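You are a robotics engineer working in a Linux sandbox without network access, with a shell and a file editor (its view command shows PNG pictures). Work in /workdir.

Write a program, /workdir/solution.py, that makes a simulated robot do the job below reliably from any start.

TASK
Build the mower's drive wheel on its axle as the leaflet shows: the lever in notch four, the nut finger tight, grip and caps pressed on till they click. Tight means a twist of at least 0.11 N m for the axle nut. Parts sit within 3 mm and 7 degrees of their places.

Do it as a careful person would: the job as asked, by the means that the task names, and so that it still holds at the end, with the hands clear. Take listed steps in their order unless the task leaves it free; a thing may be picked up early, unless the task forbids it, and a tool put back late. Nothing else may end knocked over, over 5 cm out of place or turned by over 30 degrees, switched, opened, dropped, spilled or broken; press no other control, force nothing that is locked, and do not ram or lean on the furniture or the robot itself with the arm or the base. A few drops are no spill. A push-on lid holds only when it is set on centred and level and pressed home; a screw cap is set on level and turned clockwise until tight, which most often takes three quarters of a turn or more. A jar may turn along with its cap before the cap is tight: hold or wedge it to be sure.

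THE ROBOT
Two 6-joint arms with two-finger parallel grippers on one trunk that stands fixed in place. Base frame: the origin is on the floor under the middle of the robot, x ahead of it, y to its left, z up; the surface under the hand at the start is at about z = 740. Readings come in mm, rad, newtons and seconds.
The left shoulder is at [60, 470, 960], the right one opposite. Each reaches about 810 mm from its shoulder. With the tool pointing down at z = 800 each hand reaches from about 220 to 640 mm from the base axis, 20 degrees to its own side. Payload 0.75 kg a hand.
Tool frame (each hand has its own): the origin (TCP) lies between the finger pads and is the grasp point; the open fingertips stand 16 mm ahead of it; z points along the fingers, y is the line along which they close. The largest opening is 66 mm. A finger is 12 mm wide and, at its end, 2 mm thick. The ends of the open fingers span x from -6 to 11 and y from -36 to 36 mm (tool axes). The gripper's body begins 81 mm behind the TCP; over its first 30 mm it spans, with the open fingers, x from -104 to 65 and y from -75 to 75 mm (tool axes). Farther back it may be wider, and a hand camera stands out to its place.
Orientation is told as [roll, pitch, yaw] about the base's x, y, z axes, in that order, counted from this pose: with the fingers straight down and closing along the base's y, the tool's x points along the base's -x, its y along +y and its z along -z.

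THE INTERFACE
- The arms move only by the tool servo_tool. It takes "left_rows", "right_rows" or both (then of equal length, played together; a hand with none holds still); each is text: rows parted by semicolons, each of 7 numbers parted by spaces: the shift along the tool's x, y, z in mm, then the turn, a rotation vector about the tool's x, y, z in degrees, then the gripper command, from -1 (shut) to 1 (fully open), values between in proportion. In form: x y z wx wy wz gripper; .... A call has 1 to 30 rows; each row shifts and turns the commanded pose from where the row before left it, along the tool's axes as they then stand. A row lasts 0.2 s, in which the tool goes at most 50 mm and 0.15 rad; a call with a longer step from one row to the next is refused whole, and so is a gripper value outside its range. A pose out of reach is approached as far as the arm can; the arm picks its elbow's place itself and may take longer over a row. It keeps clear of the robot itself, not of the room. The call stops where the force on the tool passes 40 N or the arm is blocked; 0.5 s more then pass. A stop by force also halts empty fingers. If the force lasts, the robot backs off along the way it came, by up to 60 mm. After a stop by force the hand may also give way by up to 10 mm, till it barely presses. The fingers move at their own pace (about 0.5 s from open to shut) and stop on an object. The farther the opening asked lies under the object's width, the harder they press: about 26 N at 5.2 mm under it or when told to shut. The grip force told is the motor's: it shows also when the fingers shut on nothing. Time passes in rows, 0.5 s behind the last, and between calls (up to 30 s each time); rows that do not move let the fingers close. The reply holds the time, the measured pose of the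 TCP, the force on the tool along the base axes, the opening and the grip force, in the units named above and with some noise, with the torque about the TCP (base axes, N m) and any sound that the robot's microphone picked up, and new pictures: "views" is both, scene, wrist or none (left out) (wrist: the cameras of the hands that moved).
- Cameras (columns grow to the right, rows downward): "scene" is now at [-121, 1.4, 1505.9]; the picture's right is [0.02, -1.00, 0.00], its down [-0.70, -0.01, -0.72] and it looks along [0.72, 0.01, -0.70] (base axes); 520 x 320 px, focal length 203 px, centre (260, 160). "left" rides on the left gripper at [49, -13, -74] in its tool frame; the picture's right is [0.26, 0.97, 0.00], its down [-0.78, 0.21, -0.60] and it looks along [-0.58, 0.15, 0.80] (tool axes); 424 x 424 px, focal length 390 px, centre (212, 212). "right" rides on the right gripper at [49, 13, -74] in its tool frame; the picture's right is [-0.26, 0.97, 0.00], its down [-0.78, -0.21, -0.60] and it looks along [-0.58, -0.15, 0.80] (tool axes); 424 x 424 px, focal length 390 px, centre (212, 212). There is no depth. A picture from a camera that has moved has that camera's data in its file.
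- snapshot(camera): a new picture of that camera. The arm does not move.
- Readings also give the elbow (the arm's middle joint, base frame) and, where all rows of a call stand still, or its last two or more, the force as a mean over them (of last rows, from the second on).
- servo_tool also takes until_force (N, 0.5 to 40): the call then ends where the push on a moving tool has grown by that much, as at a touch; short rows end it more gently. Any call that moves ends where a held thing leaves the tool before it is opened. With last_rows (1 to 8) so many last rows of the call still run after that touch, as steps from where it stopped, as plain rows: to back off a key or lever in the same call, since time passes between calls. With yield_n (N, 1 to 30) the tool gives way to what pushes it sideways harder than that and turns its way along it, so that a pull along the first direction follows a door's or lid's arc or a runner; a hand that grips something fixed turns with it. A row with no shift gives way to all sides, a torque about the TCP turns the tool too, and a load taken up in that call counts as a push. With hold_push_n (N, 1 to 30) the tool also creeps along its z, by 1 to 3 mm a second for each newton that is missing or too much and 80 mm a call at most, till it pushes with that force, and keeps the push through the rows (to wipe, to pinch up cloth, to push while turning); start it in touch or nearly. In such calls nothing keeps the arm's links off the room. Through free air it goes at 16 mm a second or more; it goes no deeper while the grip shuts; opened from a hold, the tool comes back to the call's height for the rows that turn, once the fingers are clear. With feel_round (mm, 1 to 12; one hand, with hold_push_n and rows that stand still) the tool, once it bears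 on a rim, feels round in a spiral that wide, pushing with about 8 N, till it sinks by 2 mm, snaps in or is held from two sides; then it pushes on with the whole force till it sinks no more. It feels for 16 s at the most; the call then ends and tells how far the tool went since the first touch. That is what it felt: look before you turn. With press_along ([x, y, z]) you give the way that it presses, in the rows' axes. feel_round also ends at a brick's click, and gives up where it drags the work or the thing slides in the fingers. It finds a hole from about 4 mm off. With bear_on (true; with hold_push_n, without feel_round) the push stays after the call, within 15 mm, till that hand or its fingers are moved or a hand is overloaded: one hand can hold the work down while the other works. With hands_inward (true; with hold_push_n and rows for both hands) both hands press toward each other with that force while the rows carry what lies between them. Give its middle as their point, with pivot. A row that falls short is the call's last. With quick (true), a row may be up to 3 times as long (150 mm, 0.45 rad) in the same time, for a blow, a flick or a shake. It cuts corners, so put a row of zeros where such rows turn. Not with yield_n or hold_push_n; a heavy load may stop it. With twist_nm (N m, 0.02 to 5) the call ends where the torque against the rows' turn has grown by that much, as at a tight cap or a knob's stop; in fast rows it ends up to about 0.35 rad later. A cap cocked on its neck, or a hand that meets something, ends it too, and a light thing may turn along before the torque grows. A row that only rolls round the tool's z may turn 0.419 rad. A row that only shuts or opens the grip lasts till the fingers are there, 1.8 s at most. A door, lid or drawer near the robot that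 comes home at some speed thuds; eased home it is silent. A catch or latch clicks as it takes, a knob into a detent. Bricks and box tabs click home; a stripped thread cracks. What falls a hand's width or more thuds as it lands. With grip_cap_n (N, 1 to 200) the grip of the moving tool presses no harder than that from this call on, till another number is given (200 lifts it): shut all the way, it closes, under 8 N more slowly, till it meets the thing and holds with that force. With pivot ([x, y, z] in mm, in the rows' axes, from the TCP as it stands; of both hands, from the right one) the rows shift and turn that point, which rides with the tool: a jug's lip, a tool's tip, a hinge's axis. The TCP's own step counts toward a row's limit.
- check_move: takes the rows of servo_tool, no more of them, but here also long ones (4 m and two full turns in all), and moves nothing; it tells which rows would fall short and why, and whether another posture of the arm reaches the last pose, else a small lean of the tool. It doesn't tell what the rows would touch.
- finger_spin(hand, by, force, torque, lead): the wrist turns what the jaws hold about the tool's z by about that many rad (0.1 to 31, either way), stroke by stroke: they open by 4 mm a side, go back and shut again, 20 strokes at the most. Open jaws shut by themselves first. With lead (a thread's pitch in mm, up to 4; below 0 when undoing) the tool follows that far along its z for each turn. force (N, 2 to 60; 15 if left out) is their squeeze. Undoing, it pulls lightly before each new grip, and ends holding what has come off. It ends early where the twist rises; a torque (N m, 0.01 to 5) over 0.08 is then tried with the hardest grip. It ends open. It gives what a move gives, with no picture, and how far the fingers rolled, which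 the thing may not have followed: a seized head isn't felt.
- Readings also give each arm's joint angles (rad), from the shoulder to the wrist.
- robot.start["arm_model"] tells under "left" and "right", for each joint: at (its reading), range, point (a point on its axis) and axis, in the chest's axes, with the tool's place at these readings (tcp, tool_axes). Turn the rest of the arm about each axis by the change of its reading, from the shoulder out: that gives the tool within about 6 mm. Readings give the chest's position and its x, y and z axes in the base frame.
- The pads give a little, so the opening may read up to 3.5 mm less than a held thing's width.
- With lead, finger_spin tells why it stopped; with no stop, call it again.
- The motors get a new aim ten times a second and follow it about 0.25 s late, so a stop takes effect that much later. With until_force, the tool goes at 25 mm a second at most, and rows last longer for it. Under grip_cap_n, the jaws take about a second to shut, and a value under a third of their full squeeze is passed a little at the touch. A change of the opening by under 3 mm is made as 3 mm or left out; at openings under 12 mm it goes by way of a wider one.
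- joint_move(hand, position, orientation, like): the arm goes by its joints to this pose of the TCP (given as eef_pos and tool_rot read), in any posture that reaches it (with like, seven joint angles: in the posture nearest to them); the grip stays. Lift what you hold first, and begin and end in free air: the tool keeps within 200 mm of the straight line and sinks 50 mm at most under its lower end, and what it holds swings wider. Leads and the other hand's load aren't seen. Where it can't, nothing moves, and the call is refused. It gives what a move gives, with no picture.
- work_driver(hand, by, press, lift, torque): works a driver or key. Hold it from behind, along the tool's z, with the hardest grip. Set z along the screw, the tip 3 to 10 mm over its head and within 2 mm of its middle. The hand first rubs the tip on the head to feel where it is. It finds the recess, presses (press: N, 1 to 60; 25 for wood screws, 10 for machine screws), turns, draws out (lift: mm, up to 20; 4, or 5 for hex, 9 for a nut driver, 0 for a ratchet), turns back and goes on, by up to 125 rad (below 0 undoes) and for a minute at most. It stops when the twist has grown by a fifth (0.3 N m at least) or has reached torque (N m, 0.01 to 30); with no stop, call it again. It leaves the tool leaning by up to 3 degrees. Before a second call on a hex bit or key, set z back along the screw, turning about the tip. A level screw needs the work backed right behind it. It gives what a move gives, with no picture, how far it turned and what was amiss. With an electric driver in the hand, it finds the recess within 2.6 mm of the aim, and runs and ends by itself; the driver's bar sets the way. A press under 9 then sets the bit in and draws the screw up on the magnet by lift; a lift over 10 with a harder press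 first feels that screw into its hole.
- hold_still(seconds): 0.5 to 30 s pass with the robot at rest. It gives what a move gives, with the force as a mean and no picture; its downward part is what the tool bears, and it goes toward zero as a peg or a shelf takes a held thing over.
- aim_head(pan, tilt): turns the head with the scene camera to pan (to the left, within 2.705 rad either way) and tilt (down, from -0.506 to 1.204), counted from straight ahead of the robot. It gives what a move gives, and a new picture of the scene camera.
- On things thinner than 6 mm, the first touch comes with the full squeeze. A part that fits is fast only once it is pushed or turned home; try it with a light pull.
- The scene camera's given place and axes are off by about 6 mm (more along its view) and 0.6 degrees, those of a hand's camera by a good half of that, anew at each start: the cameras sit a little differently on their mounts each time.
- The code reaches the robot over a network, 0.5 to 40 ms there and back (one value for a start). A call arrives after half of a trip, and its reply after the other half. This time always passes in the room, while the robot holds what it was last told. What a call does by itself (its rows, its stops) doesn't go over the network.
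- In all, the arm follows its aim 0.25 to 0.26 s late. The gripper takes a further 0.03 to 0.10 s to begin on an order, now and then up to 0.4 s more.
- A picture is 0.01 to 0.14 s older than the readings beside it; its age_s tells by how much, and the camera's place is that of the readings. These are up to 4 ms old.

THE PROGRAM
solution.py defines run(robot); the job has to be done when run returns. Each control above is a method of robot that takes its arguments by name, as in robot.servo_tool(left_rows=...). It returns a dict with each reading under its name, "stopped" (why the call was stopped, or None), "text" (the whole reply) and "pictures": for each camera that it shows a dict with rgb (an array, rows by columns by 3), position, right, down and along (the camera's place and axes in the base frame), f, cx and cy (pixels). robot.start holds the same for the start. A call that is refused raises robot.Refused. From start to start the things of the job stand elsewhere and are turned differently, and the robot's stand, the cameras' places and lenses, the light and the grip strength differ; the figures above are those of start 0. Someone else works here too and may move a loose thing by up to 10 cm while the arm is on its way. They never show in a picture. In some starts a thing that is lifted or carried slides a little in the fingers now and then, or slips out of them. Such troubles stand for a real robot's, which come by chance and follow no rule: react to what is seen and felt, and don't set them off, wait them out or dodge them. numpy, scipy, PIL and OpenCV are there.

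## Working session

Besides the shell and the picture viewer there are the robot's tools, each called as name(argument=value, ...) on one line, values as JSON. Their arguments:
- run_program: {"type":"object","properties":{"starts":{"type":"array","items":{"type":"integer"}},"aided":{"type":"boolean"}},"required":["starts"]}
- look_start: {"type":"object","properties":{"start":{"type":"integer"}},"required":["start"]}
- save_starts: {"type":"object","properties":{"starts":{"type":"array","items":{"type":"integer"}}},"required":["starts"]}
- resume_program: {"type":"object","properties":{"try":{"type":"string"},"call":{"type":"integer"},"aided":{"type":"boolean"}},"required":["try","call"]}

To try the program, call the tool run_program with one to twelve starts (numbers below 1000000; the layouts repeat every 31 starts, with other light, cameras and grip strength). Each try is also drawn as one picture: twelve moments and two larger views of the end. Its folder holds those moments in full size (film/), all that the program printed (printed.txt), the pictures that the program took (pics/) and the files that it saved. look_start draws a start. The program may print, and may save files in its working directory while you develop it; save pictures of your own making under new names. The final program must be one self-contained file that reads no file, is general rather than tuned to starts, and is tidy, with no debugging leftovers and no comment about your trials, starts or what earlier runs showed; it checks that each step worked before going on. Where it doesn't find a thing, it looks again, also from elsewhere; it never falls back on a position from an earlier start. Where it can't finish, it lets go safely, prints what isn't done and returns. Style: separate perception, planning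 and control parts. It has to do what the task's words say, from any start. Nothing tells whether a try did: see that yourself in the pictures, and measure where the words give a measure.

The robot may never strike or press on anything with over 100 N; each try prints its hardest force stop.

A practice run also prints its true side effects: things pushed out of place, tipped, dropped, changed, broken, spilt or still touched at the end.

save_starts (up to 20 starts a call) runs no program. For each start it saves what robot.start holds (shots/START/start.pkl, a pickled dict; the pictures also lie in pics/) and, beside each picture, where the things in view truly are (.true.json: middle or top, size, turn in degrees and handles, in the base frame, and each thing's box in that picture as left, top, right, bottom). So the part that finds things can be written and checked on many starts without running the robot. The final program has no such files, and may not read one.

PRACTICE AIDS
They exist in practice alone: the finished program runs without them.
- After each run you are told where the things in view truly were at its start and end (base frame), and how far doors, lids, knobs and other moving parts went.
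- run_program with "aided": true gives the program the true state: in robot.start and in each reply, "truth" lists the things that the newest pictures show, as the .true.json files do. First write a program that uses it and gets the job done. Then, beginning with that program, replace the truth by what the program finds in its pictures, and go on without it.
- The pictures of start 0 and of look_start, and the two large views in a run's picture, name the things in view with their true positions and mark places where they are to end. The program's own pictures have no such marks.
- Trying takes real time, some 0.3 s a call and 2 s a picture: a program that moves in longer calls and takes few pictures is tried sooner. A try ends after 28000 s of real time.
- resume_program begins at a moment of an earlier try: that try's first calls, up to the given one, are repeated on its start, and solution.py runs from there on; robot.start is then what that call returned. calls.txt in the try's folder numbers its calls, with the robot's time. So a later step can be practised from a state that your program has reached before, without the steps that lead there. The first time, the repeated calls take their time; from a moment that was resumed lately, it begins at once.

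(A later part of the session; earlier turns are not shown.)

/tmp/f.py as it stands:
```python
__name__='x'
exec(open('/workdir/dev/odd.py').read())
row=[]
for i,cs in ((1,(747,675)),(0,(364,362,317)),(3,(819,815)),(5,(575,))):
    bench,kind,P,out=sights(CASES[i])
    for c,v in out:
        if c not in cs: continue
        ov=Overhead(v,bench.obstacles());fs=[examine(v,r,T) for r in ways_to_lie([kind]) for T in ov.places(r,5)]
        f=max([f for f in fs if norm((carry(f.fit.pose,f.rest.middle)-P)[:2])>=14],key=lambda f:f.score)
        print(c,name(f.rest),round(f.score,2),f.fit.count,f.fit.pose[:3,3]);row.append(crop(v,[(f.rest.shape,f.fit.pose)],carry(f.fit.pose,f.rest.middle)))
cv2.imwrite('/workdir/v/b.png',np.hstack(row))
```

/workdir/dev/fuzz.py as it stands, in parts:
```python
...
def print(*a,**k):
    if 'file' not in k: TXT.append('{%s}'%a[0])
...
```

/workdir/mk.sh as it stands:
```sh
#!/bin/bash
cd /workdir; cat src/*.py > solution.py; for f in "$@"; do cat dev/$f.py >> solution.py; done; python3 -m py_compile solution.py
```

run_program(starts=[245,217,220,223,226,227,230,233,236,239,242,247])

```text
start 245: the program ran to its end; ended at 1854 s after 912 calls; force stops 0; side effects: none; picture: runs/045_start245/film.png
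truly, at the start (base frame, mm): height lever middle [660.0, -231.0, 753.0], turned 109.0 degrees; dust shield middle [392.0, -548.0, 747.0], turned -168.0 degrees; bronze washer middle [355.0, -400.0, 755.0], turned -90.0 degrees; pinion gear middle [346.0, -192.0, 747.0], turned -152.0 degrees; ball bearing middle [378.0, -1.0, 744.0], turned 94.0 degrees; ball bearing middle [425.0, 340.0, 744.0], turned -69.0 degrees; spacer sleeve middle [408.0, 171.0, 750.0], turned 165.0 degrees; drive wheel middle [567.0, 146.0, 763.0], turned 39.0 degrees; steel washer middle [350.0, 255.0, 755.0], turned -90.0 degrees; lever grip middle [439.0, -267.0, 751.0], turned -82.0 degrees; pinion cap middle [519.0, -289.0, 744.0], turned -154.0 degrees; axle nut middle [327.0, 298.0, 745.0], turned 177.0 degrees; hub cap middle [642.0, -69.0, 758.0], turned -11.0 degrees
truly, at the end (base frame, mm): height lever middle [483.0, -177.0, 771.0], turned -106.0 degrees; ball bearing middle [500.0, -115.0, 814.0], turned 172.0 degrees; drive wheel middle [500.0, -115.0, 793.0], turned -46.0 degrees; steel washer middle [500.0, -115.0, 820.0], turned -46.0 degrees; lever grip middle [464.0, -242.0, 780.0], turned -30.0 degrees; axle nut middle [500.0, -115.0, 827.0], turned 128.0 degrees; hub cap middle [500.0, -115.0, 822.0], turned -173.0 degrees; sump cover middle [402.0, -814.0, 766.0], turned -90.0 degrees; crank gear middle [550.0, -720.0, 751.0], turned -55.0 degrees
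the height lever is not where it was
the pinion gear is not in the fingers, which stand at 0 mm
The wheel is built.

start 217: the program ran to its end; ended at 1614 s after 805 calls; force stops 0; side effects: none; picture: runs/045_start217/film.png
truly, at the start (base frame, mm): height lever middle [540.0, -368.0, 753.0], turned -75.0 degrees; dust shield middle [549.0, -152.0, 747.0], turned -151.0 degrees; pinion gear middle [296.0, -416.0, 747.0], turned 118.0 degrees; ball bearing middle [277.0, 214.0, 744.0], turned 83.0 degrees; ball bearing middle [226.0, 68.0, 744.0], turned 42.0 degrees; spacer sleeve middle [342.0, 322.0, 750.0], turned 62.0 degrees; drive wheel middle [502.0, 235.0, 763.0], turned 79.0 degrees; lever grip middle [437.0, -221.0, 751.0], turned -98.0 degrees; pinion cap middle [301.0, -250.0, 744.0], turned 27.0 degrees; hub cap middle [323.0, -156.0, 758.0], turned -170.0 degrees
truly, at the end (base frame, mm): height lever middle [382.0, -77.0, 771.0], turned -106.0 degrees; ball bearing middle [400.0, -15.0, 814.0], turned 117.0 degrees; drive wheel middle [400.0, -16.0, 794.0], turned 180.0 degrees; steel washer middle [400.0, -15.0, 820.0], turned -33.0 degrees; lever grip middle [364.0, -142.0, 780.0], turned -30.0 degrees; axle nut middle [400.0, -15.0, 827.0], turned 83.0 degrees; hub cap middle [400.0, -16.0, 822.0], turned 63.0 degrees; crank gear middle [450.0, -620.0, 751.0], turned -55.0 degrees; sump cover middle [302.0, -714.0, 766.0], turned -90.0 degrees; camshaft middle [470.0, -710.0, 784.0], turned -140.0 degrees; drive pulley middle [525.0, -615.0, 749.0], turned -90.0 degrees
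The wheel is built.

start 220: the program ran to its end; ended at 1552 s after 768 calls; force stops 0; side effects: none; picture: runs/045_start220/film.png
truly, at the start (base frame, mm): bronze bushing middle [458.0, -300.0, 748.0], turned -77.0 degrees; height lever middle [402.0, -586.0, 753.0], turned 28.0 degrees; dust shield middle [572.0, -351.0, 747.0], turned -67.0 degrees; pinion gear middle [358.0, -471.0, 747.0], turned -13.0 degrees; ball bearing middle [329.0, -269.0, 744.0], turned -112.0 degrees; ball bearing middle [407.0, 55.0, 744.0], turned 113.0 degrees; spacer sleeve middle [272.0, -130.0, 750.0], turned -5.0 degrees; drive wheel middle [574.0, 174.0, 763.0], turned -175.0 degrees; steel washer middle [300.0, 205.0, 755.0], turned -90.0 degrees; lever grip middle [459.0, -446.0, 751.0], turned 49.0 degrees; axle nut middle [391.0, 99.0, 745.0], turned 167.0 degrees; hub cap middle [594.0, -205.0, 758.0], turned 138.0 degrees
truly, at the end (base frame, mm): height lever middle [432.0, -226.0, 771.0], turned -106.0 degrees; drive wheel middle [449.0, -165.0, 793.0], turned 125.0 degrees; lever grip middle [413.0, -291.0, 780.0], turned 123.0 degrees; axle nut middle [450.0, -165.0, 827.0], turned -166.0 degrees; hub cap middle [449.0, -165.0, 822.0], turned 143.0 degrees; crank gear middle [500.0, -770.0, 751.0], turned -55.0 degrees
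The wheel is built.

start 223: the program ran to its end; ended at 1766 s after 856 calls; force stops 1, the hardest at 40 N; side effects: none; picture: runs/045_start223/film.png
truly, at the start (base frame, mm): bronze bushing middle [253.0, -90.0, 748.0], turned 36.0 degrees; height lever middle [497.0, -496.0, 753.0], turned -87.0 degrees; dust shield middle [374.0, -333.0, 747.0], turned 70.0 degrees; pinion gear middle [428.0, -592.0, 747.0], turned -58.0 degrees; ball bearing middle [585.0, -97.0, 744.0], turned -113.0 degrees; ball bearing middle [234.0, 105.0, 744.0], turned 121.0 degrees; spacer sleeve middle [399.0, 16.0, 750.0], turned 153.0 degrees; drive wheel middle [492.0, 206.0, 763.0], turned 144.0 degrees; lever grip middle [492.0, -330.0, 751.0], turned -167.0 degrees; hub cap middle [511.0, -101.0, 758.0], turned -88.0 degrees
truly, at the end (base frame, mm): height lever middle [382.0, -177.0, 771.0], turned -107.0 degrees; ball bearing middle [400.0, -115.0, 814.0], turned -121.0 degrees; drive wheel middle [400.0, -115.0, 793.0], turned 32.0 degrees; steel washer middle [400.0, -115.0, 820.0], turned 51.0 degrees; lever grip middle [363.0, -241.0, 780.0], turned 126.0 degrees; hub cap middle [400.0, -115.0, 822.0], turned -25.0 degrees; crank gear middle [450.0, -720.0, 751.0], turned -55.0 degrees; sump cover middle [302.0, -814.0, 766.0], turned -90.0 degrees; drive pulley middle [525.0, -715.0, 749.0], turned -90.0 degrees
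The wheel is built.

start 226: the program ran to its end; ended at 1545 s after 758 calls; force stops 1, the hardest at 42 N; side effects: none; picture: runs/045_start226/film.png
truly, at the start (base frame, mm): bronze bushing middle [628.0, -286.0, 748.0], turned 112.0 degrees; height lever middle [300.0, -212.0, 753.0], turned 125.0 degrees; dust shield middle [450.0, -339.0, 747.0], turned -99.0 degrees; bronze washer middle [255.0, -400.0, 755.0], turned -90.0 degrees; pinion gear middle [234.0, -458.0, 747.0], turned 78.0 degrees; ball bearing middle [238.0, -74.0, 744.0], turned -42.0 degrees; ball bearing middle [404.0, 329.0, 744.0], turned -19.0 degrees; spacer sleeve middle [303.0, -34.0, 750.0], turned -146.0 degrees; drive wheel middle [422.0, 164.0, 763.0], turned -80.0 degrees; lever grip middle [448.0, -472.0, 751.0], turned -54.0 degrees; pinion cap middle [479.0, -241.0, 744.0], turned 78.0 degrees; hub cap middle [507.0, 3.0, 758.0], turned 140.0 degrees
truly, at the end (base frame, mm): height lever middle [382.0, -177.0, 771.0], turned -106.0 degrees; drive wheel middle [400.0, -115.0, 793.0], turned 161.0 degrees; lever grip middle [363.0, -242.0, 780.0], turned -24.0 degrees; hub cap middle [400.0, -115.0, 822.0], turned 150.0 degrees; crank gear middle [450.0, -720.0, 751.0], turned -55.0 degrees; sump cover middle [302.0, -814.0, 766.0], turned -90.0 degrees; drive pulley middle [525.0, -715.0, 749.0], turned -90.0 degrees
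the height lever is not in the fingers, which stand at 0 mm
The wheel is built.

start 227: the program ran to its end; ended at 1879 s after 924 calls; force stops 1, the hardest at 40 N; side effects: none; picture: runs/045_start227/film.png
truly, at the start (base frame, mm): bronze bushing middle [394.0, -121.0, 748.0], turned 23.0 degrees; height lever middle [489.0, -294.0, 753.0], turned -45.0 degrees; dust shield middle [409.0, -492.0, 747.0], turned -172.0 degrees; pinion gear middle [604.0, -432.0, 747.0], turned -68.0 degrees; ball bearing middle [353.0, 111.0, 744.0], turned 73.0 degrees; ball bearing middle [354.0, -213.0, 744.0], turned -108.0 degrees; spacer sleeve middle [355.0, 348.0, 750.0], turned 116.0 degrees; drive wheel middle [516.0, 236.0, 763.0], turned 21.0 degrees; lever grip middle [727.0, -460.0, 751.0], turned 169.0 degrees; pinion cap middle [514.0, -497.0, 744.0], turned -164.0 degrees; axle nut middle [524.0, 74.0, 745.0], turned -166.0 degrees; hub cap middle [674.0, -281.0, 758.0], turned 19.0 degrees
truly, at the end (base frame, mm): height lever middle [482.0, -177.0, 771.0], turned -106.0 degrees; ball bearing middle [500.0, -115.0, 814.0], turned 60.0 degrees; drive wheel middle [500.0, -115.0, 793.0], turned 6.0 degrees; steel washer middle [500.0, -115.0, 820.0], turned -88.0 degrees; lever grip middle [463.0, -241.0, 780.0], turned 137.0 degrees; axle nut middle [500.0, -115.0, 827.0], turned -60.0 degrees; hub cap middle [500.0, -115.0, 822.0], turned 19.0 degrees; sump cover middle [402.0, -814.0, 766.0], turned -90.0 degrees; crank gear middle [550.0, -720.0, 751.0], turned -55.0 degrees
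the spacer sleeve sits cocked
the spacer sleeve sits cocked
The wheel is built.

start 230: the program ran to its end; ended at 2041 s after 943 calls; force stops 0; side effects: none; picture: runs/045_start230/film.png
truly, at the start (base frame, mm): height lever middle [311.0, -216.0, 753.0], turned 129.0 degrees; dust shield middle [477.0, -395.0, 747.0], turned 166.0 degrees; pinion gear middle [319.0, -493.0, 747.0], turned -36.0 degrees; ball bearing middle [350.0, 95.0, 744.0], turned 79.0 degrees; drive wheel middle [485.0, 216.0, 763.0], turned 96.0 degrees; lever grip middle [579.0, -545.0, 751.0], turned -145.0 degrees; pinion cap middle [689.0, -321.0, 744.0], turned 131.0 degrees; axle nut middle [405.0, 77.0, 745.0], turned 23.0 degrees; hub cap middle [414.0, 1.0, 758.0], turned -45.0 degrees; leaflet middle [730.0, -38.0, 873.0], turned -94.0 degrees
truly, at the end (base frame, mm): height lever middle [383.0, -177.0, 771.0], turned -106.0 degrees; drive wheel middle [400.0, -115.0, 793.0], turned 154.0 degrees; lever grip middle [364.0, -242.0, 780.0], turned 115.0 degrees; hub cap middle [337.0, 47.0, 758.0], turned -51.0 degrees; crank gear middle [450.0, -720.0, 751.0], turned -55.0 degrees; sump cover middle [302.0, -814.0, 766.0], turned -90.0 degrees; drive pulley middle [525.0, -715.0, 749.0], turned -90.0 degrees
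the height lever is not where it was
the steel washer is not in the fingers, which stand at 12 mm
the steel washer is not found
the steel washer is not found
the steel washer is not found
Stopping: the steel washer is not found
Not done: steel washer, axle nut, hub cap

start 233: the program ran to its end; ended at 1602 s after 787 calls; force stops 0; side effects: none; picture: runs/045_start233/film.png
truly, at the start (base frame, mm): bronze bushing middle [442.0, -251.0, 748.0], turned -129.0 degrees; height lever middle [443.0, -370.0, 753.0], turned 27.0 degrees; dust shield middle [310.0, -92.0, 747.0], turned -127.0 degrees; pinion gear middle [269.0, -265.0, 747.0], turned -25.0 degrees; ball bearing middle [599.0, -34.0, 744.0], turned -24.0 degrees; ball bearing middle [317.0, 154.0, 744.0], turned 144.0 degrees; drive wheel middle [535.0, 154.0, 763.0], turned 97.0 degrees; lever grip middle [332.0, -288.0, 751.0], turned 87.0 degrees; axle nut middle [380.0, 206.0, 745.0], turned -111.0 degrees; hub cap middle [594.0, -202.0, 758.0], turned 69.0 degrees
truly, at the end (base frame, mm): height lever middle [432.0, -127.0, 771.0], turned -106.0 degrees; ball bearing middle [450.0, -65.0, 814.0], turned -47.0 degrees; drive wheel middle [450.0, -65.0, 793.0], turned 110.0 degrees; steel washer middle [450.0, -65.0, 820.0], turned 64.0 degrees; lever grip middle [413.0, -191.0, 780.0], turned 125.0 degrees; axle nut middle [450.0, -65.0, 827.0], turned 18.0 degrees; hub cap middle [450.0, -65.0, 822.0], turned 89.0 degrees; sump cover middle [352.0, -764.0, 766.0], turned -90.0 degrees; crank gear middle [500.0, -670.0, 751.0], turned -55.0 degrees; drive pulley middle [575.0, -665.0, 749.0], turned -90.0 degrees
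The wheel is built.

start 236: the program ran to its end; ended at 1952 s after 973 calls; force stops 1, the hardest at 40 N; side effects: none; picture: runs/045_start236/film.png
truly, at the start (base frame, mm): bronze bushing middle [341.0, -124.0, 748.0], turned 134.0 degrees; height lever middle [627.0, -197.0, 753.0], turned -113.0 degrees; dust shield middle [460.0, -175.0, 747.0], turned 12.0 degrees; pinion gear middle [497.0, -368.0, 747.0], turned -33.0 degrees; ball bearing middle [611.0, -25.0, 744.0], turned 67.0 degrees; ball bearing middle [433.0, 308.0, 744.0], turned 57.0 degrees; spacer sleeve middle [576.0, 176.0, 750.0], turned 0.0 degrees; drive wheel middle [576.0, 317.0, 763.0], turned 92.0 degrees; steel washer middle [350.0, 355.0, 755.0], turned -90.0 degrees; lever grip middle [410.0, -318.0, 751.0], turned 162.0 degrees; pinion cap middle [514.0, -271.0, 744.0], turned -44.0 degrees; hub cap middle [361.0, 66.0, 758.0], turned 173.0 degrees
truly, at the end (base frame, mm): height lever middle [482.0, -77.0, 771.0], turned -106.0 degrees; drive wheel middle [501.0, -15.0, 793.0], turned 132.0 degrees; lever grip middle [464.0, -142.0, 780.0], turned 125.0 degrees; hub cap middle [501.0, -15.0, 822.0], turned 177.0 degrees; sump cover middle [402.0, -714.0, 766.0], turned -90.0 degrees; crank gear middle [550.0, -620.0, 751.0], turned -55.0 degrees; camshaft middle [570.0, -710.0, 784.0], turned -140.0 degrees
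the ball bearing is not where it was
The wheel is built.

start 239: the program ran to its end; ended at 1698 s after 819 calls; force stops 1, the hardest at 40 N; side effects: none; picture: runs/045_start239/film.png
truly, at the start (base frame, mm): bronze bushing middle [343.0, -99.0, 748.0], turned 132.0 degrees; height lever middle [602.0, -356.0, 753.0], turned 172.0 degrees; dust shield middle [415.0, -249.0, 747.0], turned -43.0 degrees; bronze washer middle [305.0, -350.0, 755.0], turned -90.0 degrees; pinion gear middle [453.0, -459.0, 747.0], turned 151.0 degrees; ball bearing middle [422.0, 375.0, 744.0], turned -165.0 degrees; ball bearing middle [331.0, -20.0, 744.0], turned -125.0 degrees; spacer sleeve middle [343.0, 156.0, 750.0], turned -122.0 degrees; drive wheel middle [501.0, 206.0, 763.0], turned -55.0 degrees; lever grip middle [593.0, -218.0, 751.0], turned -131.0 degrees; hub cap middle [603.0, -36.0, 758.0], turned -47.0 degrees
truly, at the end (base frame, mm): height lever middle [432.0, -127.0, 771.0], turned -106.0 degrees; ball bearing middle [450.0, -65.0, 814.0], turned -48.0 degrees; drive wheel middle [450.0, -65.0, 793.0], turned -11.0 degrees; steel washer middle [450.0, -65.0, 820.0], turned 26.0 degrees; lever grip middle [414.0, -192.0, 780.0], turned 137.0 degrees; hub cap middle [450.0, -65.0, 822.0], turned 155.0 degrees; sump cover middle [352.0, -764.0, 766.0], turned -90.0 degrees; crank gear middle [500.0, -670.0, 751.0], turned -55.0 degrees; drive pulley middle [575.0, -665.0, 749.0], turned -90.0 degrees
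The wheel is built.

start 242: the program ran to its end; ended at 1640 s after 811 calls; force stops 1, the hardest at 42 N; side effects: none; picture: runs/045_start242/film.png
truly, at the start (base frame, mm): bronze bushing middle [550.0, -169.0, 748.0], turned -6.0 degrees; height lever middle [524.0, -465.0, 753.0], turned -31.0 degrees; dust shield middle [405.0, -240.0, 747.0], turned -88.0 degrees; bronze washer middle [305.0, -350.0, 755.0], turned -90.0 degrees; pinion gear middle [287.0, -419.0, 747.0], turned 34.0 degrees; ball bearing middle [340.0, -76.0, 744.0], turned -166.0 degrees; ball bearing middle [382.0, 64.0, 744.0], turned -95.0 degrees; spacer sleeve middle [536.0, 338.0, 750.0], turned 52.0 degrees; drive wheel middle [495.0, 190.0, 763.0], turned -90.0 degrees; steel washer middle [300.0, 305.0, 755.0], turned -90.0 degrees; lever grip middle [286.0, -510.0, 751.0], turned 81.0 degrees; pinion cap middle [269.0, -299.0, 744.0], turned 121.0 degrees; hub cap middle [634.0, -301.0, 758.0], turned -160.0 degrees
truly, at the end (base frame, mm): height lever middle [432.0, -127.0, 771.0], turned -106.0 degrees; ball bearing middle [450.0, -65.0, 814.0], turned -98.0 degrees; drive wheel middle [450.0, -65.0, 793.0], turned -26.0 degrees; steel washer middle [450.0, -65.0, 820.0], turned 41.0 degrees; lever grip middle [414.0, -192.0, 780.0], turned 118.0 degrees; hub cap middle [450.0, -65.0, 822.0], turned -131.0 degrees; sump cover middle [352.0, -764.0, 766.0], turned -90.0 degrees; crank gear middle [500.0, -670.0, 751.0], turned -55.0 degrees; camshaft middle [520.0, -760.0, 784.0], turned -140.0 degrees; drive pulley middle [575.0, -665.0, 749.0], turned -90.0 degrees
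The wheel is built.

start 247: the program ran to its end; ended at 1581 s after 763 calls; force stops 2, the hardest at 43 N; side effects: none; picture: runs/045_start247/film.png
truly, at the start (base frame, mm): bronze bushing middle [480.0, -202.0, 748.0], turned -18.0 degrees; height lever middle [490.0, -373.0, 753.0], turned -161.0 degrees; dust shield middle [432.0, -537.0, 747.0], turned 143.0 degrees; pinion gear middle [696.0, -293.0, 747.0], turned -112.0 degrees; ball bearing middle [547.0, -5.0, 744.0], turned -29.0 degrees; ball bearing middle [364.0, -32.0, 744.0], turned -152.0 degrees; spacer sleeve middle [344.0, -140.0, 750.0], turned 16.0 degrees; drive wheel middle [557.0, 144.0, 763.0], turned 173.0 degrees; lever grip middle [344.0, -90.0, 751.0], turned 177.0 degrees; pinion cap middle [534.0, -172.0, 744.0], turned 96.0 degrees; axle nut middle [334.0, 389.0, 745.0], turned 159.0 degrees; hub cap middle [540.0, -275.0, 758.0], turned 149.0 degrees
truly, at the end (base frame, mm): height lever middle [433.0, -127.0, 771.0], turned -106.0 degrees; ball bearing middle [450.0, -65.0, 814.0], turned -48.0 degrees; drive wheel middle [450.0, -65.0, 793.0], turned 172.0 degrees; steel washer middle [450.0, -65.0, 820.0], turned 79.0 degrees; lever grip middle [415.0, -192.0, 780.0], turned 136.0 degrees; axle nut middle [450.0, -65.0, 827.0], turned -148.0 degrees; hub cap middle [450.0, -65.0, 822.0], turned 61.0 degrees; sump cover middle [352.0, -764.0, 766.0], turned -90.0 degrees; crank gear middle [500.0, -670.0, 751.0], turned -55.0 degrees; drive pulley middle [575.0, -665.0, 749.0], turned -90.0 degrees
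The wheel is built.
```

```bash
cd /workdir; cat dev/pp.py; grep -n "" runs/045_start230/calls.txt | sed -n '1,3p' | cut -c1-200; ls runs/045_start230/pics/*.png | sed 's/.*\///' | tr '\n' ' ' | tail -c 2600
```

```text
import sys,glob,os,cv2,numpy as np
run,a,b,cols,size=sys.argv[1],*map(int,sys.argv[2:6])
fs=[f for f in sorted(glob.glob('/workdir/runs/%s/pics/*.png'%run),key=lambda f:int(os.path.basename(f).split('_')[0])) if a<=int(os.path.basename(f).split('_')[0])<=b and 'scene' not in f]
ims=[]
for f in fs:
    im=cv2.resize((255*(cv2.imread(f)/255.)**.7).astype('u1'),(size,size),interpolation=cv2.INTER_AREA)[::-1,::-1].copy();cv2.putText(im,os.path.basename(f)[:-4],(4,18),0,.55,(0,255,255),2);ims.append(im)
ims+=[ims[0]*0]*(-len(ims)%cols)
cv2.imwrite('/workdir/v/b.png',np.vstack([np.hstack(ims[i:i+cols]) for i in range(0,len(ims),cols)]));print(len(fs))
1:1 0.7 s joint_move
2:2 1.4 s joint_move
3:3 6.0 s servo_tool
 108_right.png 111_right.png 131_right.png 134_right.png 141_right.png 144_right.png 157_right.png 171_right.png 192_right.png 194_right.png 205_right.png 207_right.png 232_right.png 235_right.png 250_right.png 254_right.png 261_right.png 265_right.png 273_right.png 275_right.png 288_right.png 307_right.png 309_right.png 317_right.png 319_right.png 339_right.png 361_right.png 363_right.png 371_right.png 374_right.png 390_right.png 393_right.png 402_right.png 404_right.png 422_right.png 424_right.png 433_right.png 436_right.png 451_right.png 455_right.png 464_right.png 467_right.png 476_right.png 490_right.png 508_right.png 513_left.png 522_left.png 524_left.png 530_left.png 532_left.png 543_left.png 546_left.png 577_right.png 580_right.png 589_right.png 591_right.png 607_right.png 615_right.png 622_right.png 643_right.png 647_left.png 654_left.png 658_left.png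 664_left.png 676_right.png 678_right.png 680_right.png 683_right.png 685_right.png 687_right.png 689_right.png 691_right.png 693_right.png 695_right.png 697_right.png 699_right.png 701_right.png 705_left.png 707_left.png 710_left.png 712_left.png 716_right.png 718_right.png 722_left.png 724_left.png 726_left.png 730_right.png 732_right.png 734_right.png 736_right.png 738_right.png 740_right.png 743_right.png 745_right.png 747_right.png 749_right.png 751_right.png 755_left.png 757_left.png 761_right.png 763_right.png 765_right.png 769_left.png 771_left.png 776_right.png 778_right.png 780_right.png 784_left.png 788_right.png 790_right.png 792_right.png 794_right.png 796_right.png 798_right.png 800_right.png 802_right.png 805_right.png 807_right.png 809_right.png 813_left.png 815_left.png 819_right.png 821_right.png 823_right.png 825_right.png 829_left.png 831_left.png 835_right.png 837_right.png 842_left.png 844_left.png 846_left.png 848_left.png 852_right.png 854_right.png 856_right.png 858_right.png 860_right.png 864_left.png 866_left.png 870_right.png 872_right.png 875_right.png 877_right.png 879_right.png 881_right.png 885_left.png 887_left.png 891_right.png 893_right.png 897_left.png 901_right.png 903_right.png 905_right.png 907_right.png 910_right.png 912_right.png 914_right.png 916_right.png 918_right.png 920_right.png 924_left.png 926_left.png 930_right.png 932_right.png 934_right.png 936_right.png 940_left.png 942_left.png 946_right.png 951_left.png 953_left.png 955_left.png 959_right.png 961_right.png 963_right.png 965_right.png 967_right.png 969_right.png 971_right.png 975_left.png 979_right.png 981_right.png 983_right.png 987_left.png 989_left.png 992_left.png 996_right.png 998_right.png 
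```

View /workdir/runs/045_start230/film.png

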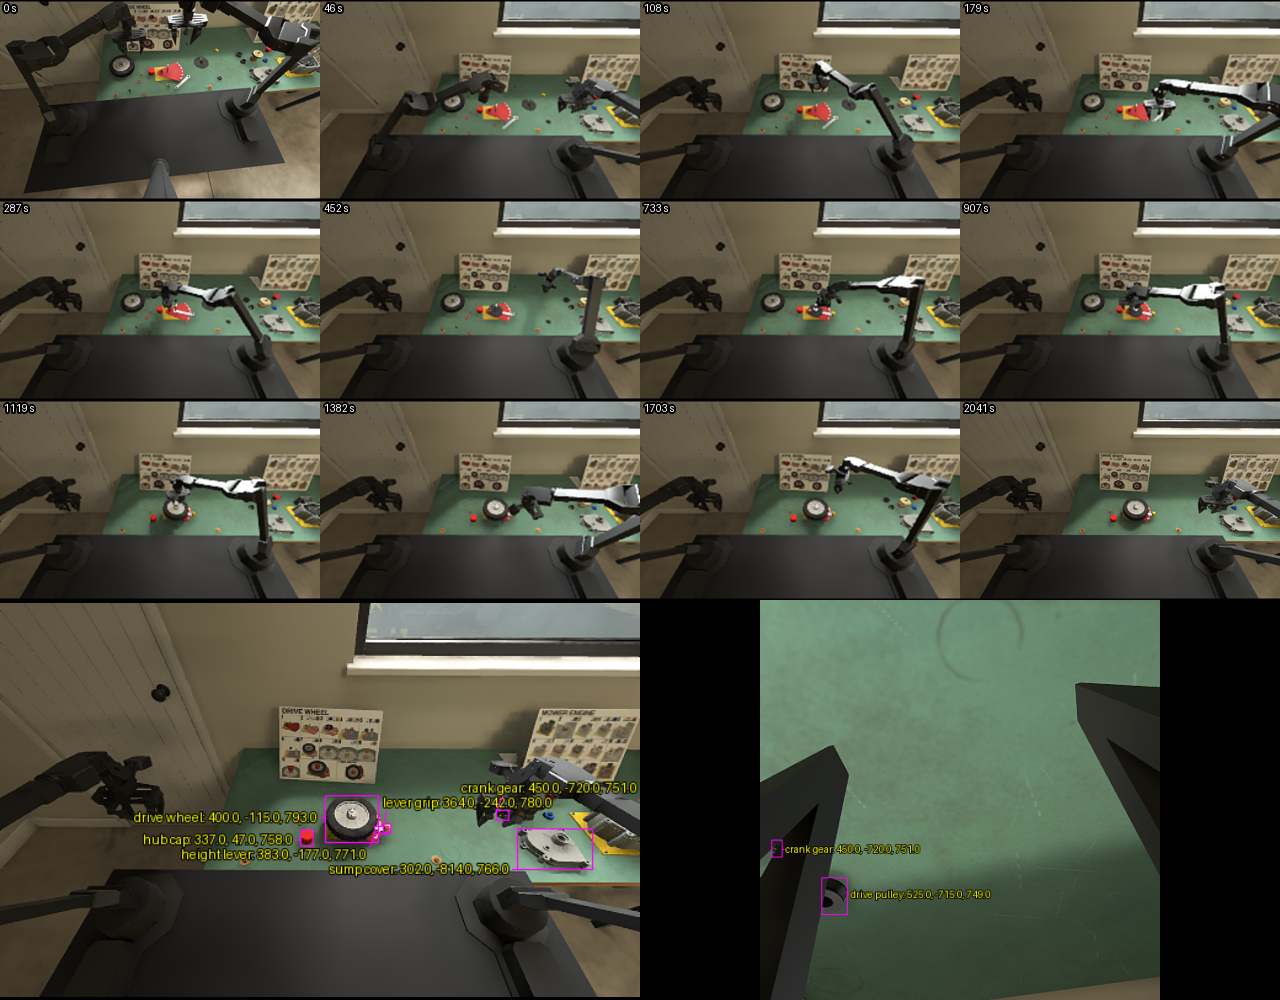

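```bash
cd /workdir; python3 dev/pp.py 045_start230 643 712 5 330; sed -n 605,650p runs/045_start230/calls.txt | tr '\n' ';'
```

```text
22
605 1187.3 s servo_tool;606 1188.8 s servo_tool;607 1190.7 s servo_tool;608 1192.2 s servo_tool;609 1194.1 s servo_tool;610 1195.6 s servo_tool;611 1213.7 s servo_tool;612 1214.5 s joint_move;613 1215.5 s servo_tool;614 1216.7 s servo_tool;615 1218.5 s servo_tool;616 1219.4 s joint_move;617 1224.7 s servo_tool;618 1225.4 s joint_move;619 1229.5 s servo_tool;620 1231.6 s joint_move;621 1235.3 s servo_tool;622 1237.5 s joint_move;623 1240.6 s servo_tool;624 1245.4 s joint_move;625 1249.5 s servo_tool;626 1251.2 s joint_move;627 1253.7 s servo_tool;628 1255.6 s joint_move;629 1257.7 s servo_tool;630 1259.5 s joint_move;631 1261.2 s servo_tool;632 1262.9 s joint_move;633 1266.2 s servo_tool;634 1267.8 s joint_move;635 1270.1 s servo_tool;636 1271.7 s joint_move;637 1275.8 s servo_tool;638 1277.3 s joint_move;639 1282.2 s servo_tool;640 1283.9 s joint_move;641 1287.6 s servo_tool;642 1289.0 s joint_move;643 1292.4 s servo_tool;644 1293.6 s joint_move;645 1299.2 s servo_tool;646 1299.9 s joint_move;647 1305.8 s servo_tool;648 1306.7 s joint_move;649 1310.0 s servo_tool;650 1311.1 s joint_move;
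```

View /workdir/v/b.png

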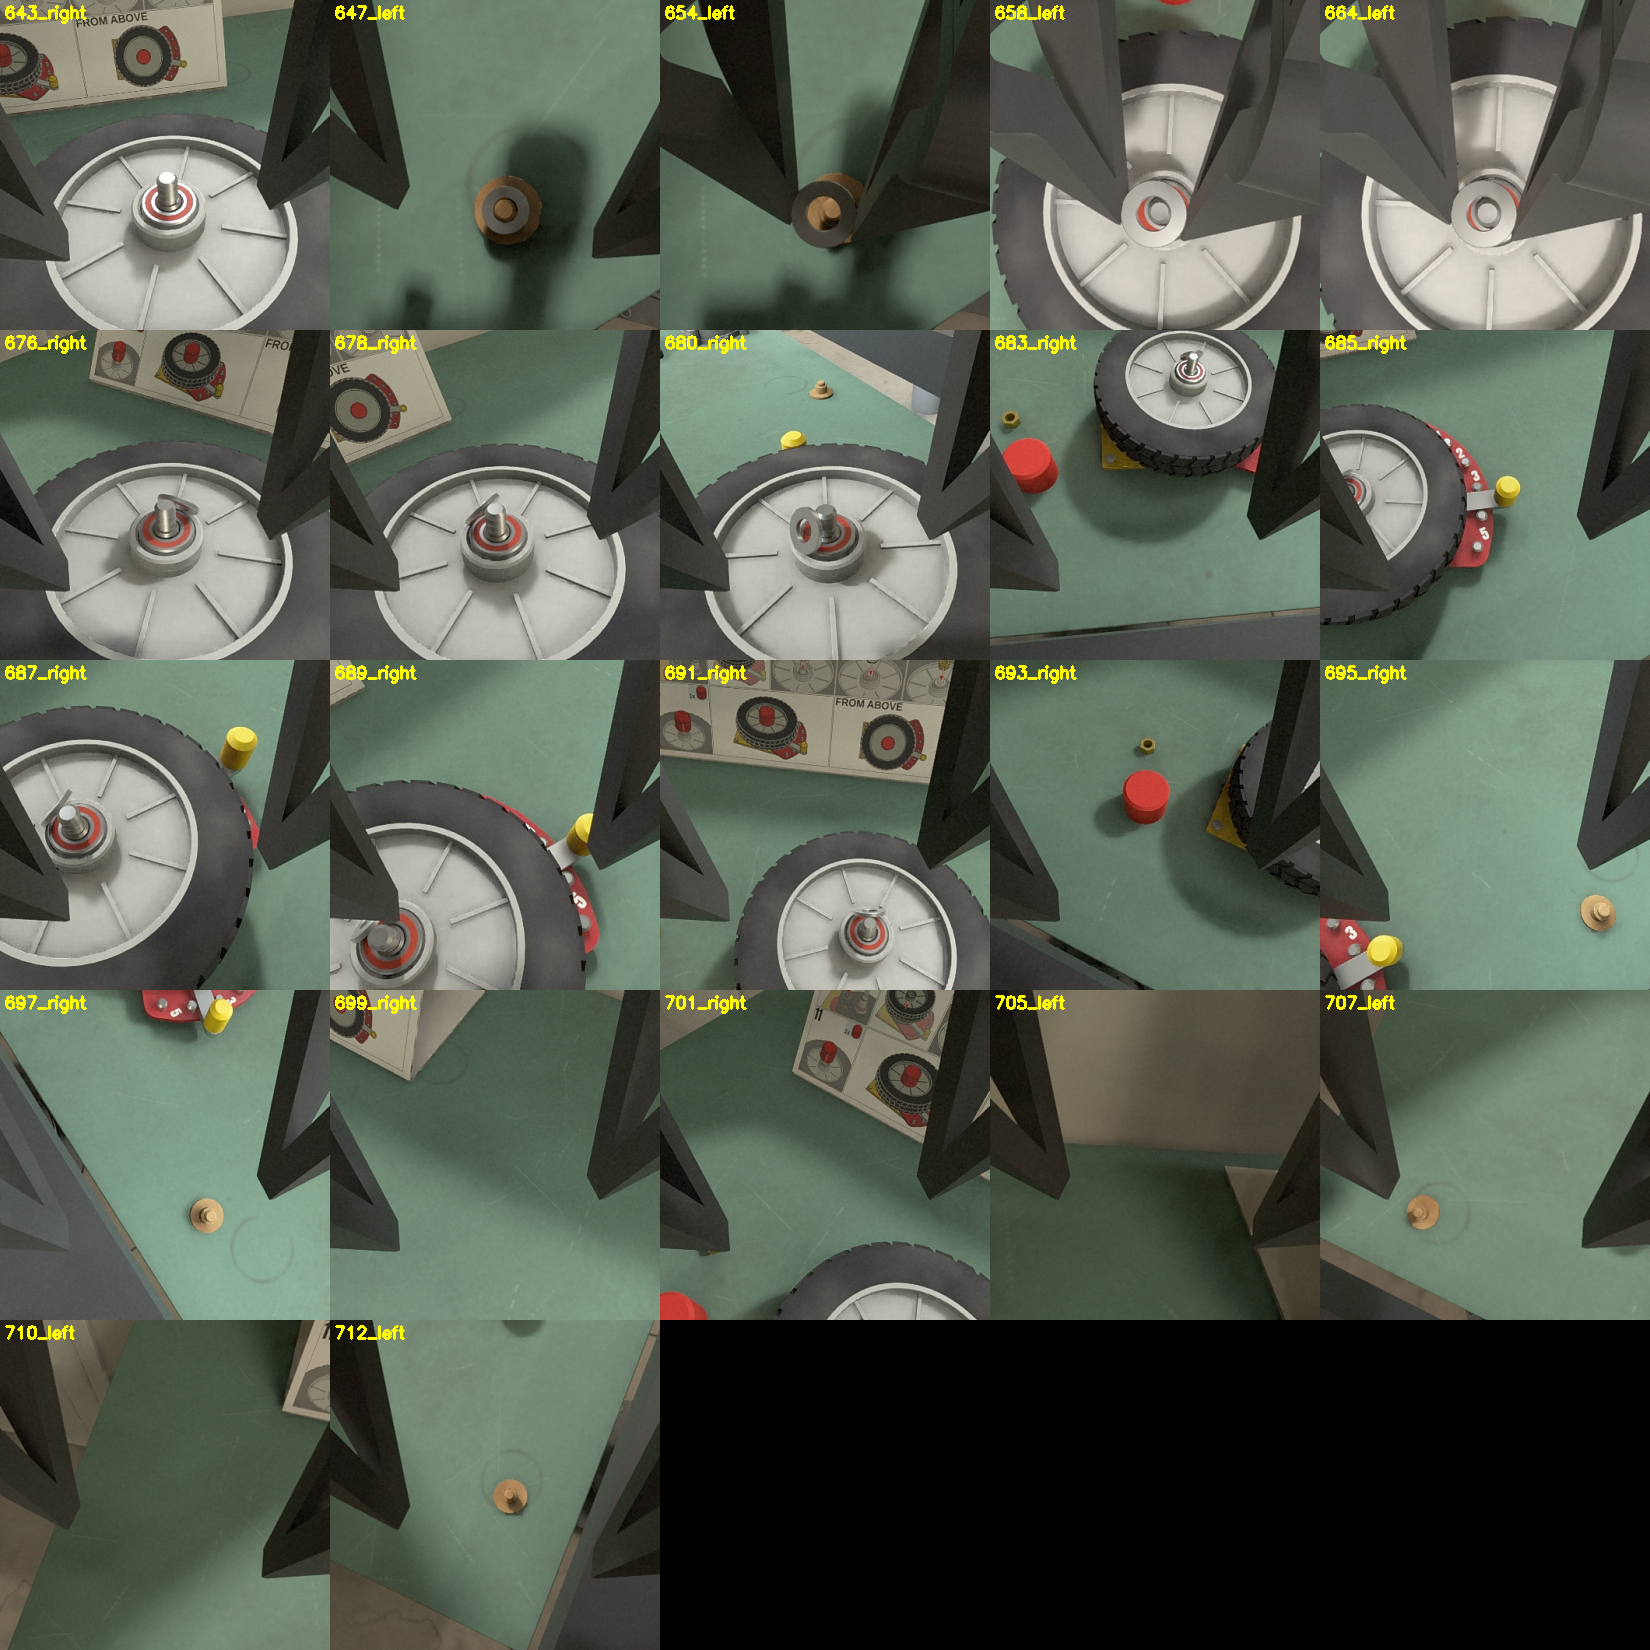

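```bash
cd /workdir; sed -n 580,616p runs/045_start230/calls.txt | tr '\n' ';'; echo; ls runs/045_start230; cat runs/045_start230/pics/664_left.json; python3 - <<'E'
import cv2,numpy as np
ims=[]
for n in ('654_left','658_left','664_left','676_right','678_right','680_right'):
    im=cv2.imread('/workdir/runs/045_start230/pics/%s.png'%n)[::-1,::-1]
    c=im[200:340,140:280] if 'left' in n else im[180:320,140:280]
    ims.append(cv2.resize(c,None,fx=3.5,fy=3.5,interpolation=cv2.INTER_CUBIC))
cv2.imwrite('/workdir/v/b.png',np.vstack([np.hstack(ims[:3]),np.hstack(ims[3:])]))
E
```

```text
580 1140.2 s servo_tool;581 1141.5 s servo_tool;582 1142.6 s servo_tool;583 1143.5 s servo_tool;584 1144.6 s servo_tool;585 1146.3 s servo_tool;586 1147.2 s joint_move;587 1149.3 s servo_tool;588 1150.8 s joint_move;589 1154.9 s servo_tool;590 1155.6 s joint_move;591 1160.2 s servo_tool;592 1161.3 s servo_tool;593 1163.2 s servo_tool;594 1164.3 s servo_tool;595 1166.5 s servo_tool;596 1167.6 s servo_tool;597 1169.3 s servo_tool;598 1171.4 s servo_tool;599 1172.1 s joint_move;600 1178.7 s servo_tool;601 1181.6 s servo_tool;602 1183.4 s servo_tool;603 1184.3 s servo_tool;604 1185.4 s servo_tool;605 1187.3 s servo_tool;606 1188.8 s servo_tool;607 1190.7 s servo_tool;608 1192.2 s servo_tool;609 1194.1 s servo_tool;610 1195.6 s servo_tool;611 1213.7 s servo_tool;612 1214.5 s joint_move;613 1215.5 s servo_tool;614 1216.7 s servo_tool;615 1218.5 s servo_tool;616 1219.4 s joint_move;
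calls.txt
film
film.png
pics
printed.txt
solution.py
{"position": [402.1, -113.5, 942.0], "right": [-0.9304, -0.3596, 0.0701], "down": [-0.3516, 0.9303, 0.1046], "along": [-0.1029, 0.0727, -0.992], "f": 389.9, "cx": 212.0, "cy": 212.0, "age_s": 0.036}
```

View /workdir/v/b.png

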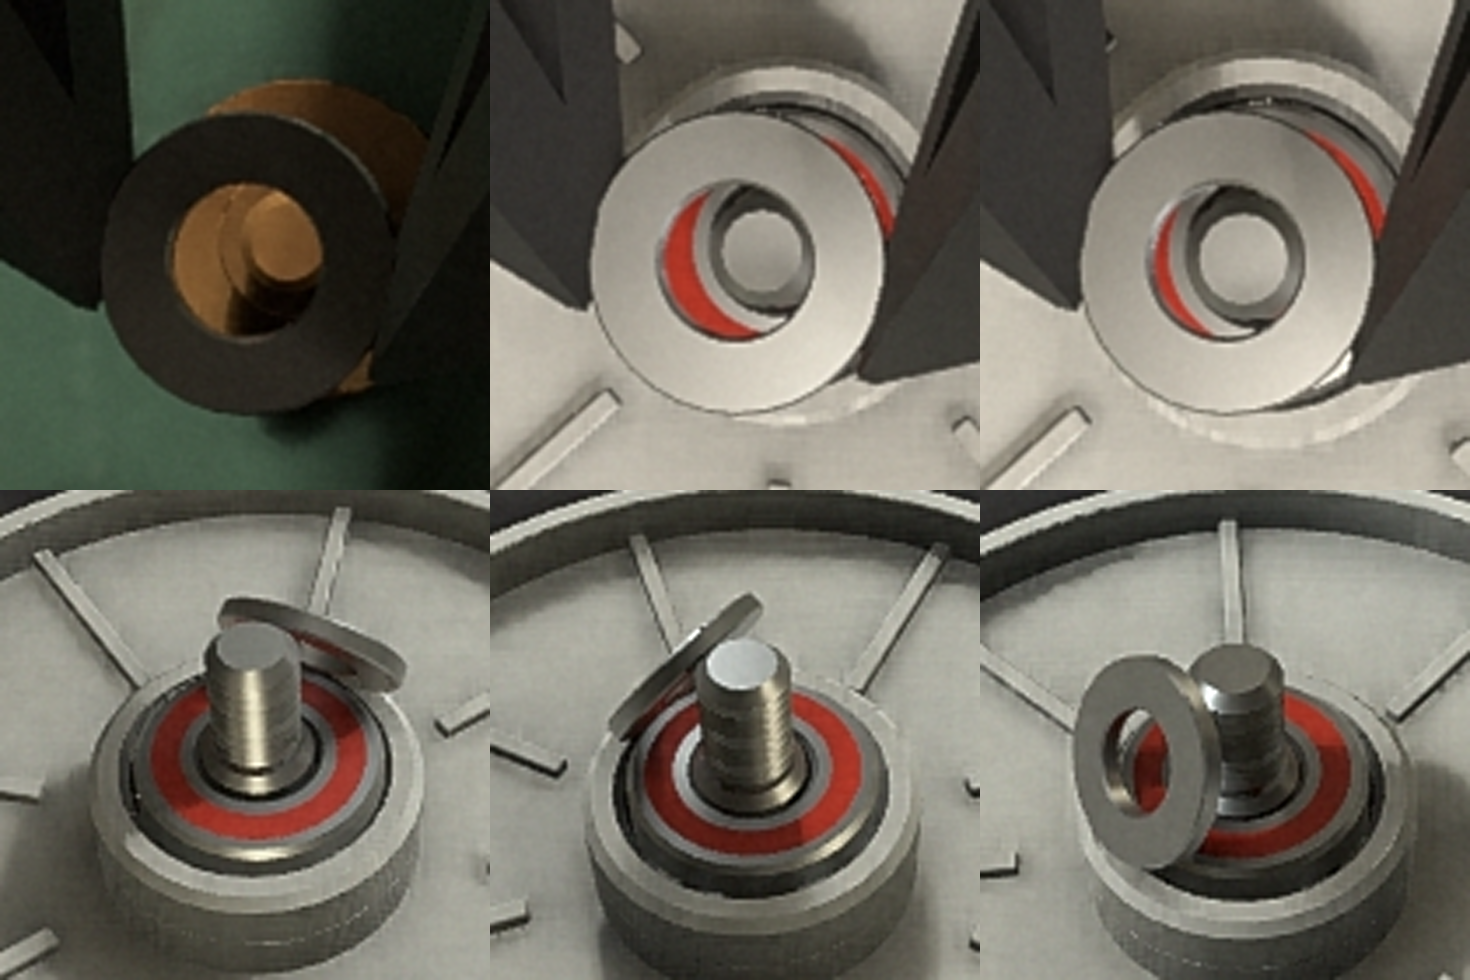

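```bash
cd /workdir; cat > dev/opt_w.py <<'E'

LAST=12
E
./mk.sh devtail opt_w
```

```text
(no output)
```

run_program(starts=[230], aided=true)

```text
start 230: the program ran to its end; ended at 1157 s after 599 calls; force stops 0; side effects: none; picture: runs/046_start230/film.png
truly, at the start (base frame, mm): height lever middle [311.0, -216.0, 753.0], turned 129.0 degrees; dust shield middle [477.0, -395.0, 747.0], turned 166.0 degrees; pinion gear middle [319.0, -493.0, 747.0], turned -36.0 degrees; ball bearing middle [350.0, 95.0, 744.0], turned 79.0 degrees; drive wheel middle [485.0, 216.0, 763.0], turned 96.0 degrees; lever grip middle [579.0, -545.0, 751.0], turned -145.0 degrees; pinion cap middle [689.0, -321.0, 744.0], turned 131.0 degrees; axle nut middle [405.0, 77.0, 745.0], turned 23.0 degrees; hub cap middle [414.0, 1.0, 758.0], turned -45.0 degrees; leaflet middle [730.0, -38.0, 873.0], turned -94.0 degrees
truly, at the end (base frame, mm): height lever middle [382.0, -177.0, 771.0], turned -107.0 degrees; ball bearing middle [400.0, -115.0, 814.0], turned -137.0 degrees; drive wheel middle [400.0, -115.0, 793.0], turned 159.0 degrees; steel washer middle [400.0, -115.0, 820.0], turned 51.0 degrees; lever grip middle [363.0, -241.0, 780.0], turned 144.0 degrees; hub cap middle [275.0, -13.0, 758.0], turned -61.0 degrees; crank gear middle [450.0, -720.0, 751.0], turned -55.0 degrees; sump cover middle [302.0, -814.0, 766.0], turned -90.0 degrees; drive pulley middle [525.0, -715.0, 749.0], turned -90.0 degrees
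The wheel is built.
```

```bash
cd /workdir; cat > solution.py <<'E'
def run(robot):
    s=robot.start
    print({k:v for k,v in s.items() if k.startswith('left') or k in('stopped',)})
    for cam in ('left','right'):
        r=robot.snapshot(camera=cam)
        for t in r.get('truth',[]):
            if any(n in t['name'] for n in ('washer','bearing','wheel')): print(t)
E
```

```text
(no output)
```

resume_program(try="045_start230", call=604, aided=true)

```text
start 230: the program ran to its end; ended at 1185 s after 2 calls; force stops 0; side effects: wh washer is still touched; wh washer does not stay where it was left; picture: runs/047_start230/film.png
truly, at the start (base frame, mm): height lever middle [311.0, -216.0, 753.0], turned 129.0 degrees; dust shield middle [477.0, -395.0, 747.0], turned 166.0 degrees; pinion gear middle [319.0, -493.0, 747.0], turned -36.0 degrees; ball bearing middle [350.0, 95.0, 744.0], turned 79.0 degrees; drive wheel middle [485.0, 216.0, 763.0], turned 96.0 degrees; lever grip middle [579.0, -545.0, 751.0], turned -145.0 degrees; pinion cap middle [689.0, -321.0, 744.0], turned 131.0 degrees; axle nut middle [405.0, 77.0, 745.0], turned 23.0 degrees; hub cap middle [414.0, 1.0, 758.0], turned -45.0 degrees; leaflet middle [730.0, -38.0, 873.0], turned -94.0 degrees
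truly, at the end (base frame, mm): height lever middle [383.0, -177.0, 771.0], turned -106.0 degrees; ball bearing middle [400.0, -115.0, 814.0], turned -138.0 degrees; drive wheel middle [400.0, -115.0, 793.0], turned 154.0 degrees; steel washer middle [400.0, -115.0, 843.0], turned 56.0 degrees; lever grip middle [364.0, -242.0, 780.0], turned 115.0 degrees; hub cap middle [337.0, 47.0, 758.0], turned -51.0 degrees; leaflet middle [730.0, -38.0, 873.0], turned -94.0 degrees; crank gear middle [450.0, -720.0, 751.0], turned -55.0 degrees; sump cover middle [302.0, -814.0, 766.0], turned -90.0 degrees; drive pulley middle [525.0, -715.0, 749.0], turned -90.0 degrees
{'stopped': None, 'left_eef_pos': [394.4, -111.7, 849.8], 'left_tool_rot': [-0.066, 0.545, 1.684], 'left_contact_force': [0.5, -2.6, 0.7], 'left_wrist_torque': [-0.01, -0.02, 0.02], 'left_gripper_width': 20.6, 'left_grasp_force': 30.9, 'left_joint angles': [0.998, 0.951, 0.0, 0.841, 0.23, 0.838, 2.592], 'left_elbow': [211.1, 235.9, 1086.2], "left joints allow a turn about the tool's z of": [5.585, -0.349]}
{'name': 'ball bearing', 'centre': [400.0, -115.0, 814.0], 'size': [28.0, 28.0, 9.0], 'yaw': -138.0, 'tilt': 0, 'foot_top_z': [810.0, 819.0]}
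{'name': 'ball bearing', 'centre': [400.0, -115.0, 785.0], 'size': [28.0, 28.0, 9.0], 'yaw': 68.0, 'tilt': 0, 'foot_top_z': [781.0, 790.0]}
{'name': 'drive wheel', 'centre': [400.0, -115.0, 793.0], 'size': [187.0, 187.0, 46.0], 'yaw': 154.0, 'tilt': 0, 'foot_top_z': [770.0, 816.0]}
{'name': 'steel washer', 'centre': [400.0, -115.0, 843.0], 'size': [22.0, 21.0, 2.0], 'yaw': 56.0, 'tilt': 1, 'foot_top_z': [841.0, 844.0]}
{'name': 'ball bearing', 'centre': [400.0, -115.0, 814.0], 'size': [28.0, 28.0, 9.0], 'yaw': -138.0, 'tilt': 0, 'foot_top_z': [810.0, 819.0]}
{'name': 'ball bearing', 'centre': [400.0, -115.0, 785.0], 'size': [28.0, 28.0, 9.0], 'yaw': 68.0, 'tilt': 0, 'foot_top_z': [781.0, 790.0]}
{'name': 'drive wheel', 'centre': [400.0, -115.0, 793.0], 'size': [187.0, 187.0, 46.0], 'yaw': 154.0, 'tilt': 0, 'foot_top_z': [770.0, 816.0]}
{'name': 'steel washer', 'centre': [400.0, -115.0, 843.0], 'size': [22.0, 21.0, 2.0], 'yaw': 56.0, 'tilt': 1, 'foot_top_z': [841.0, 844.0]}
```

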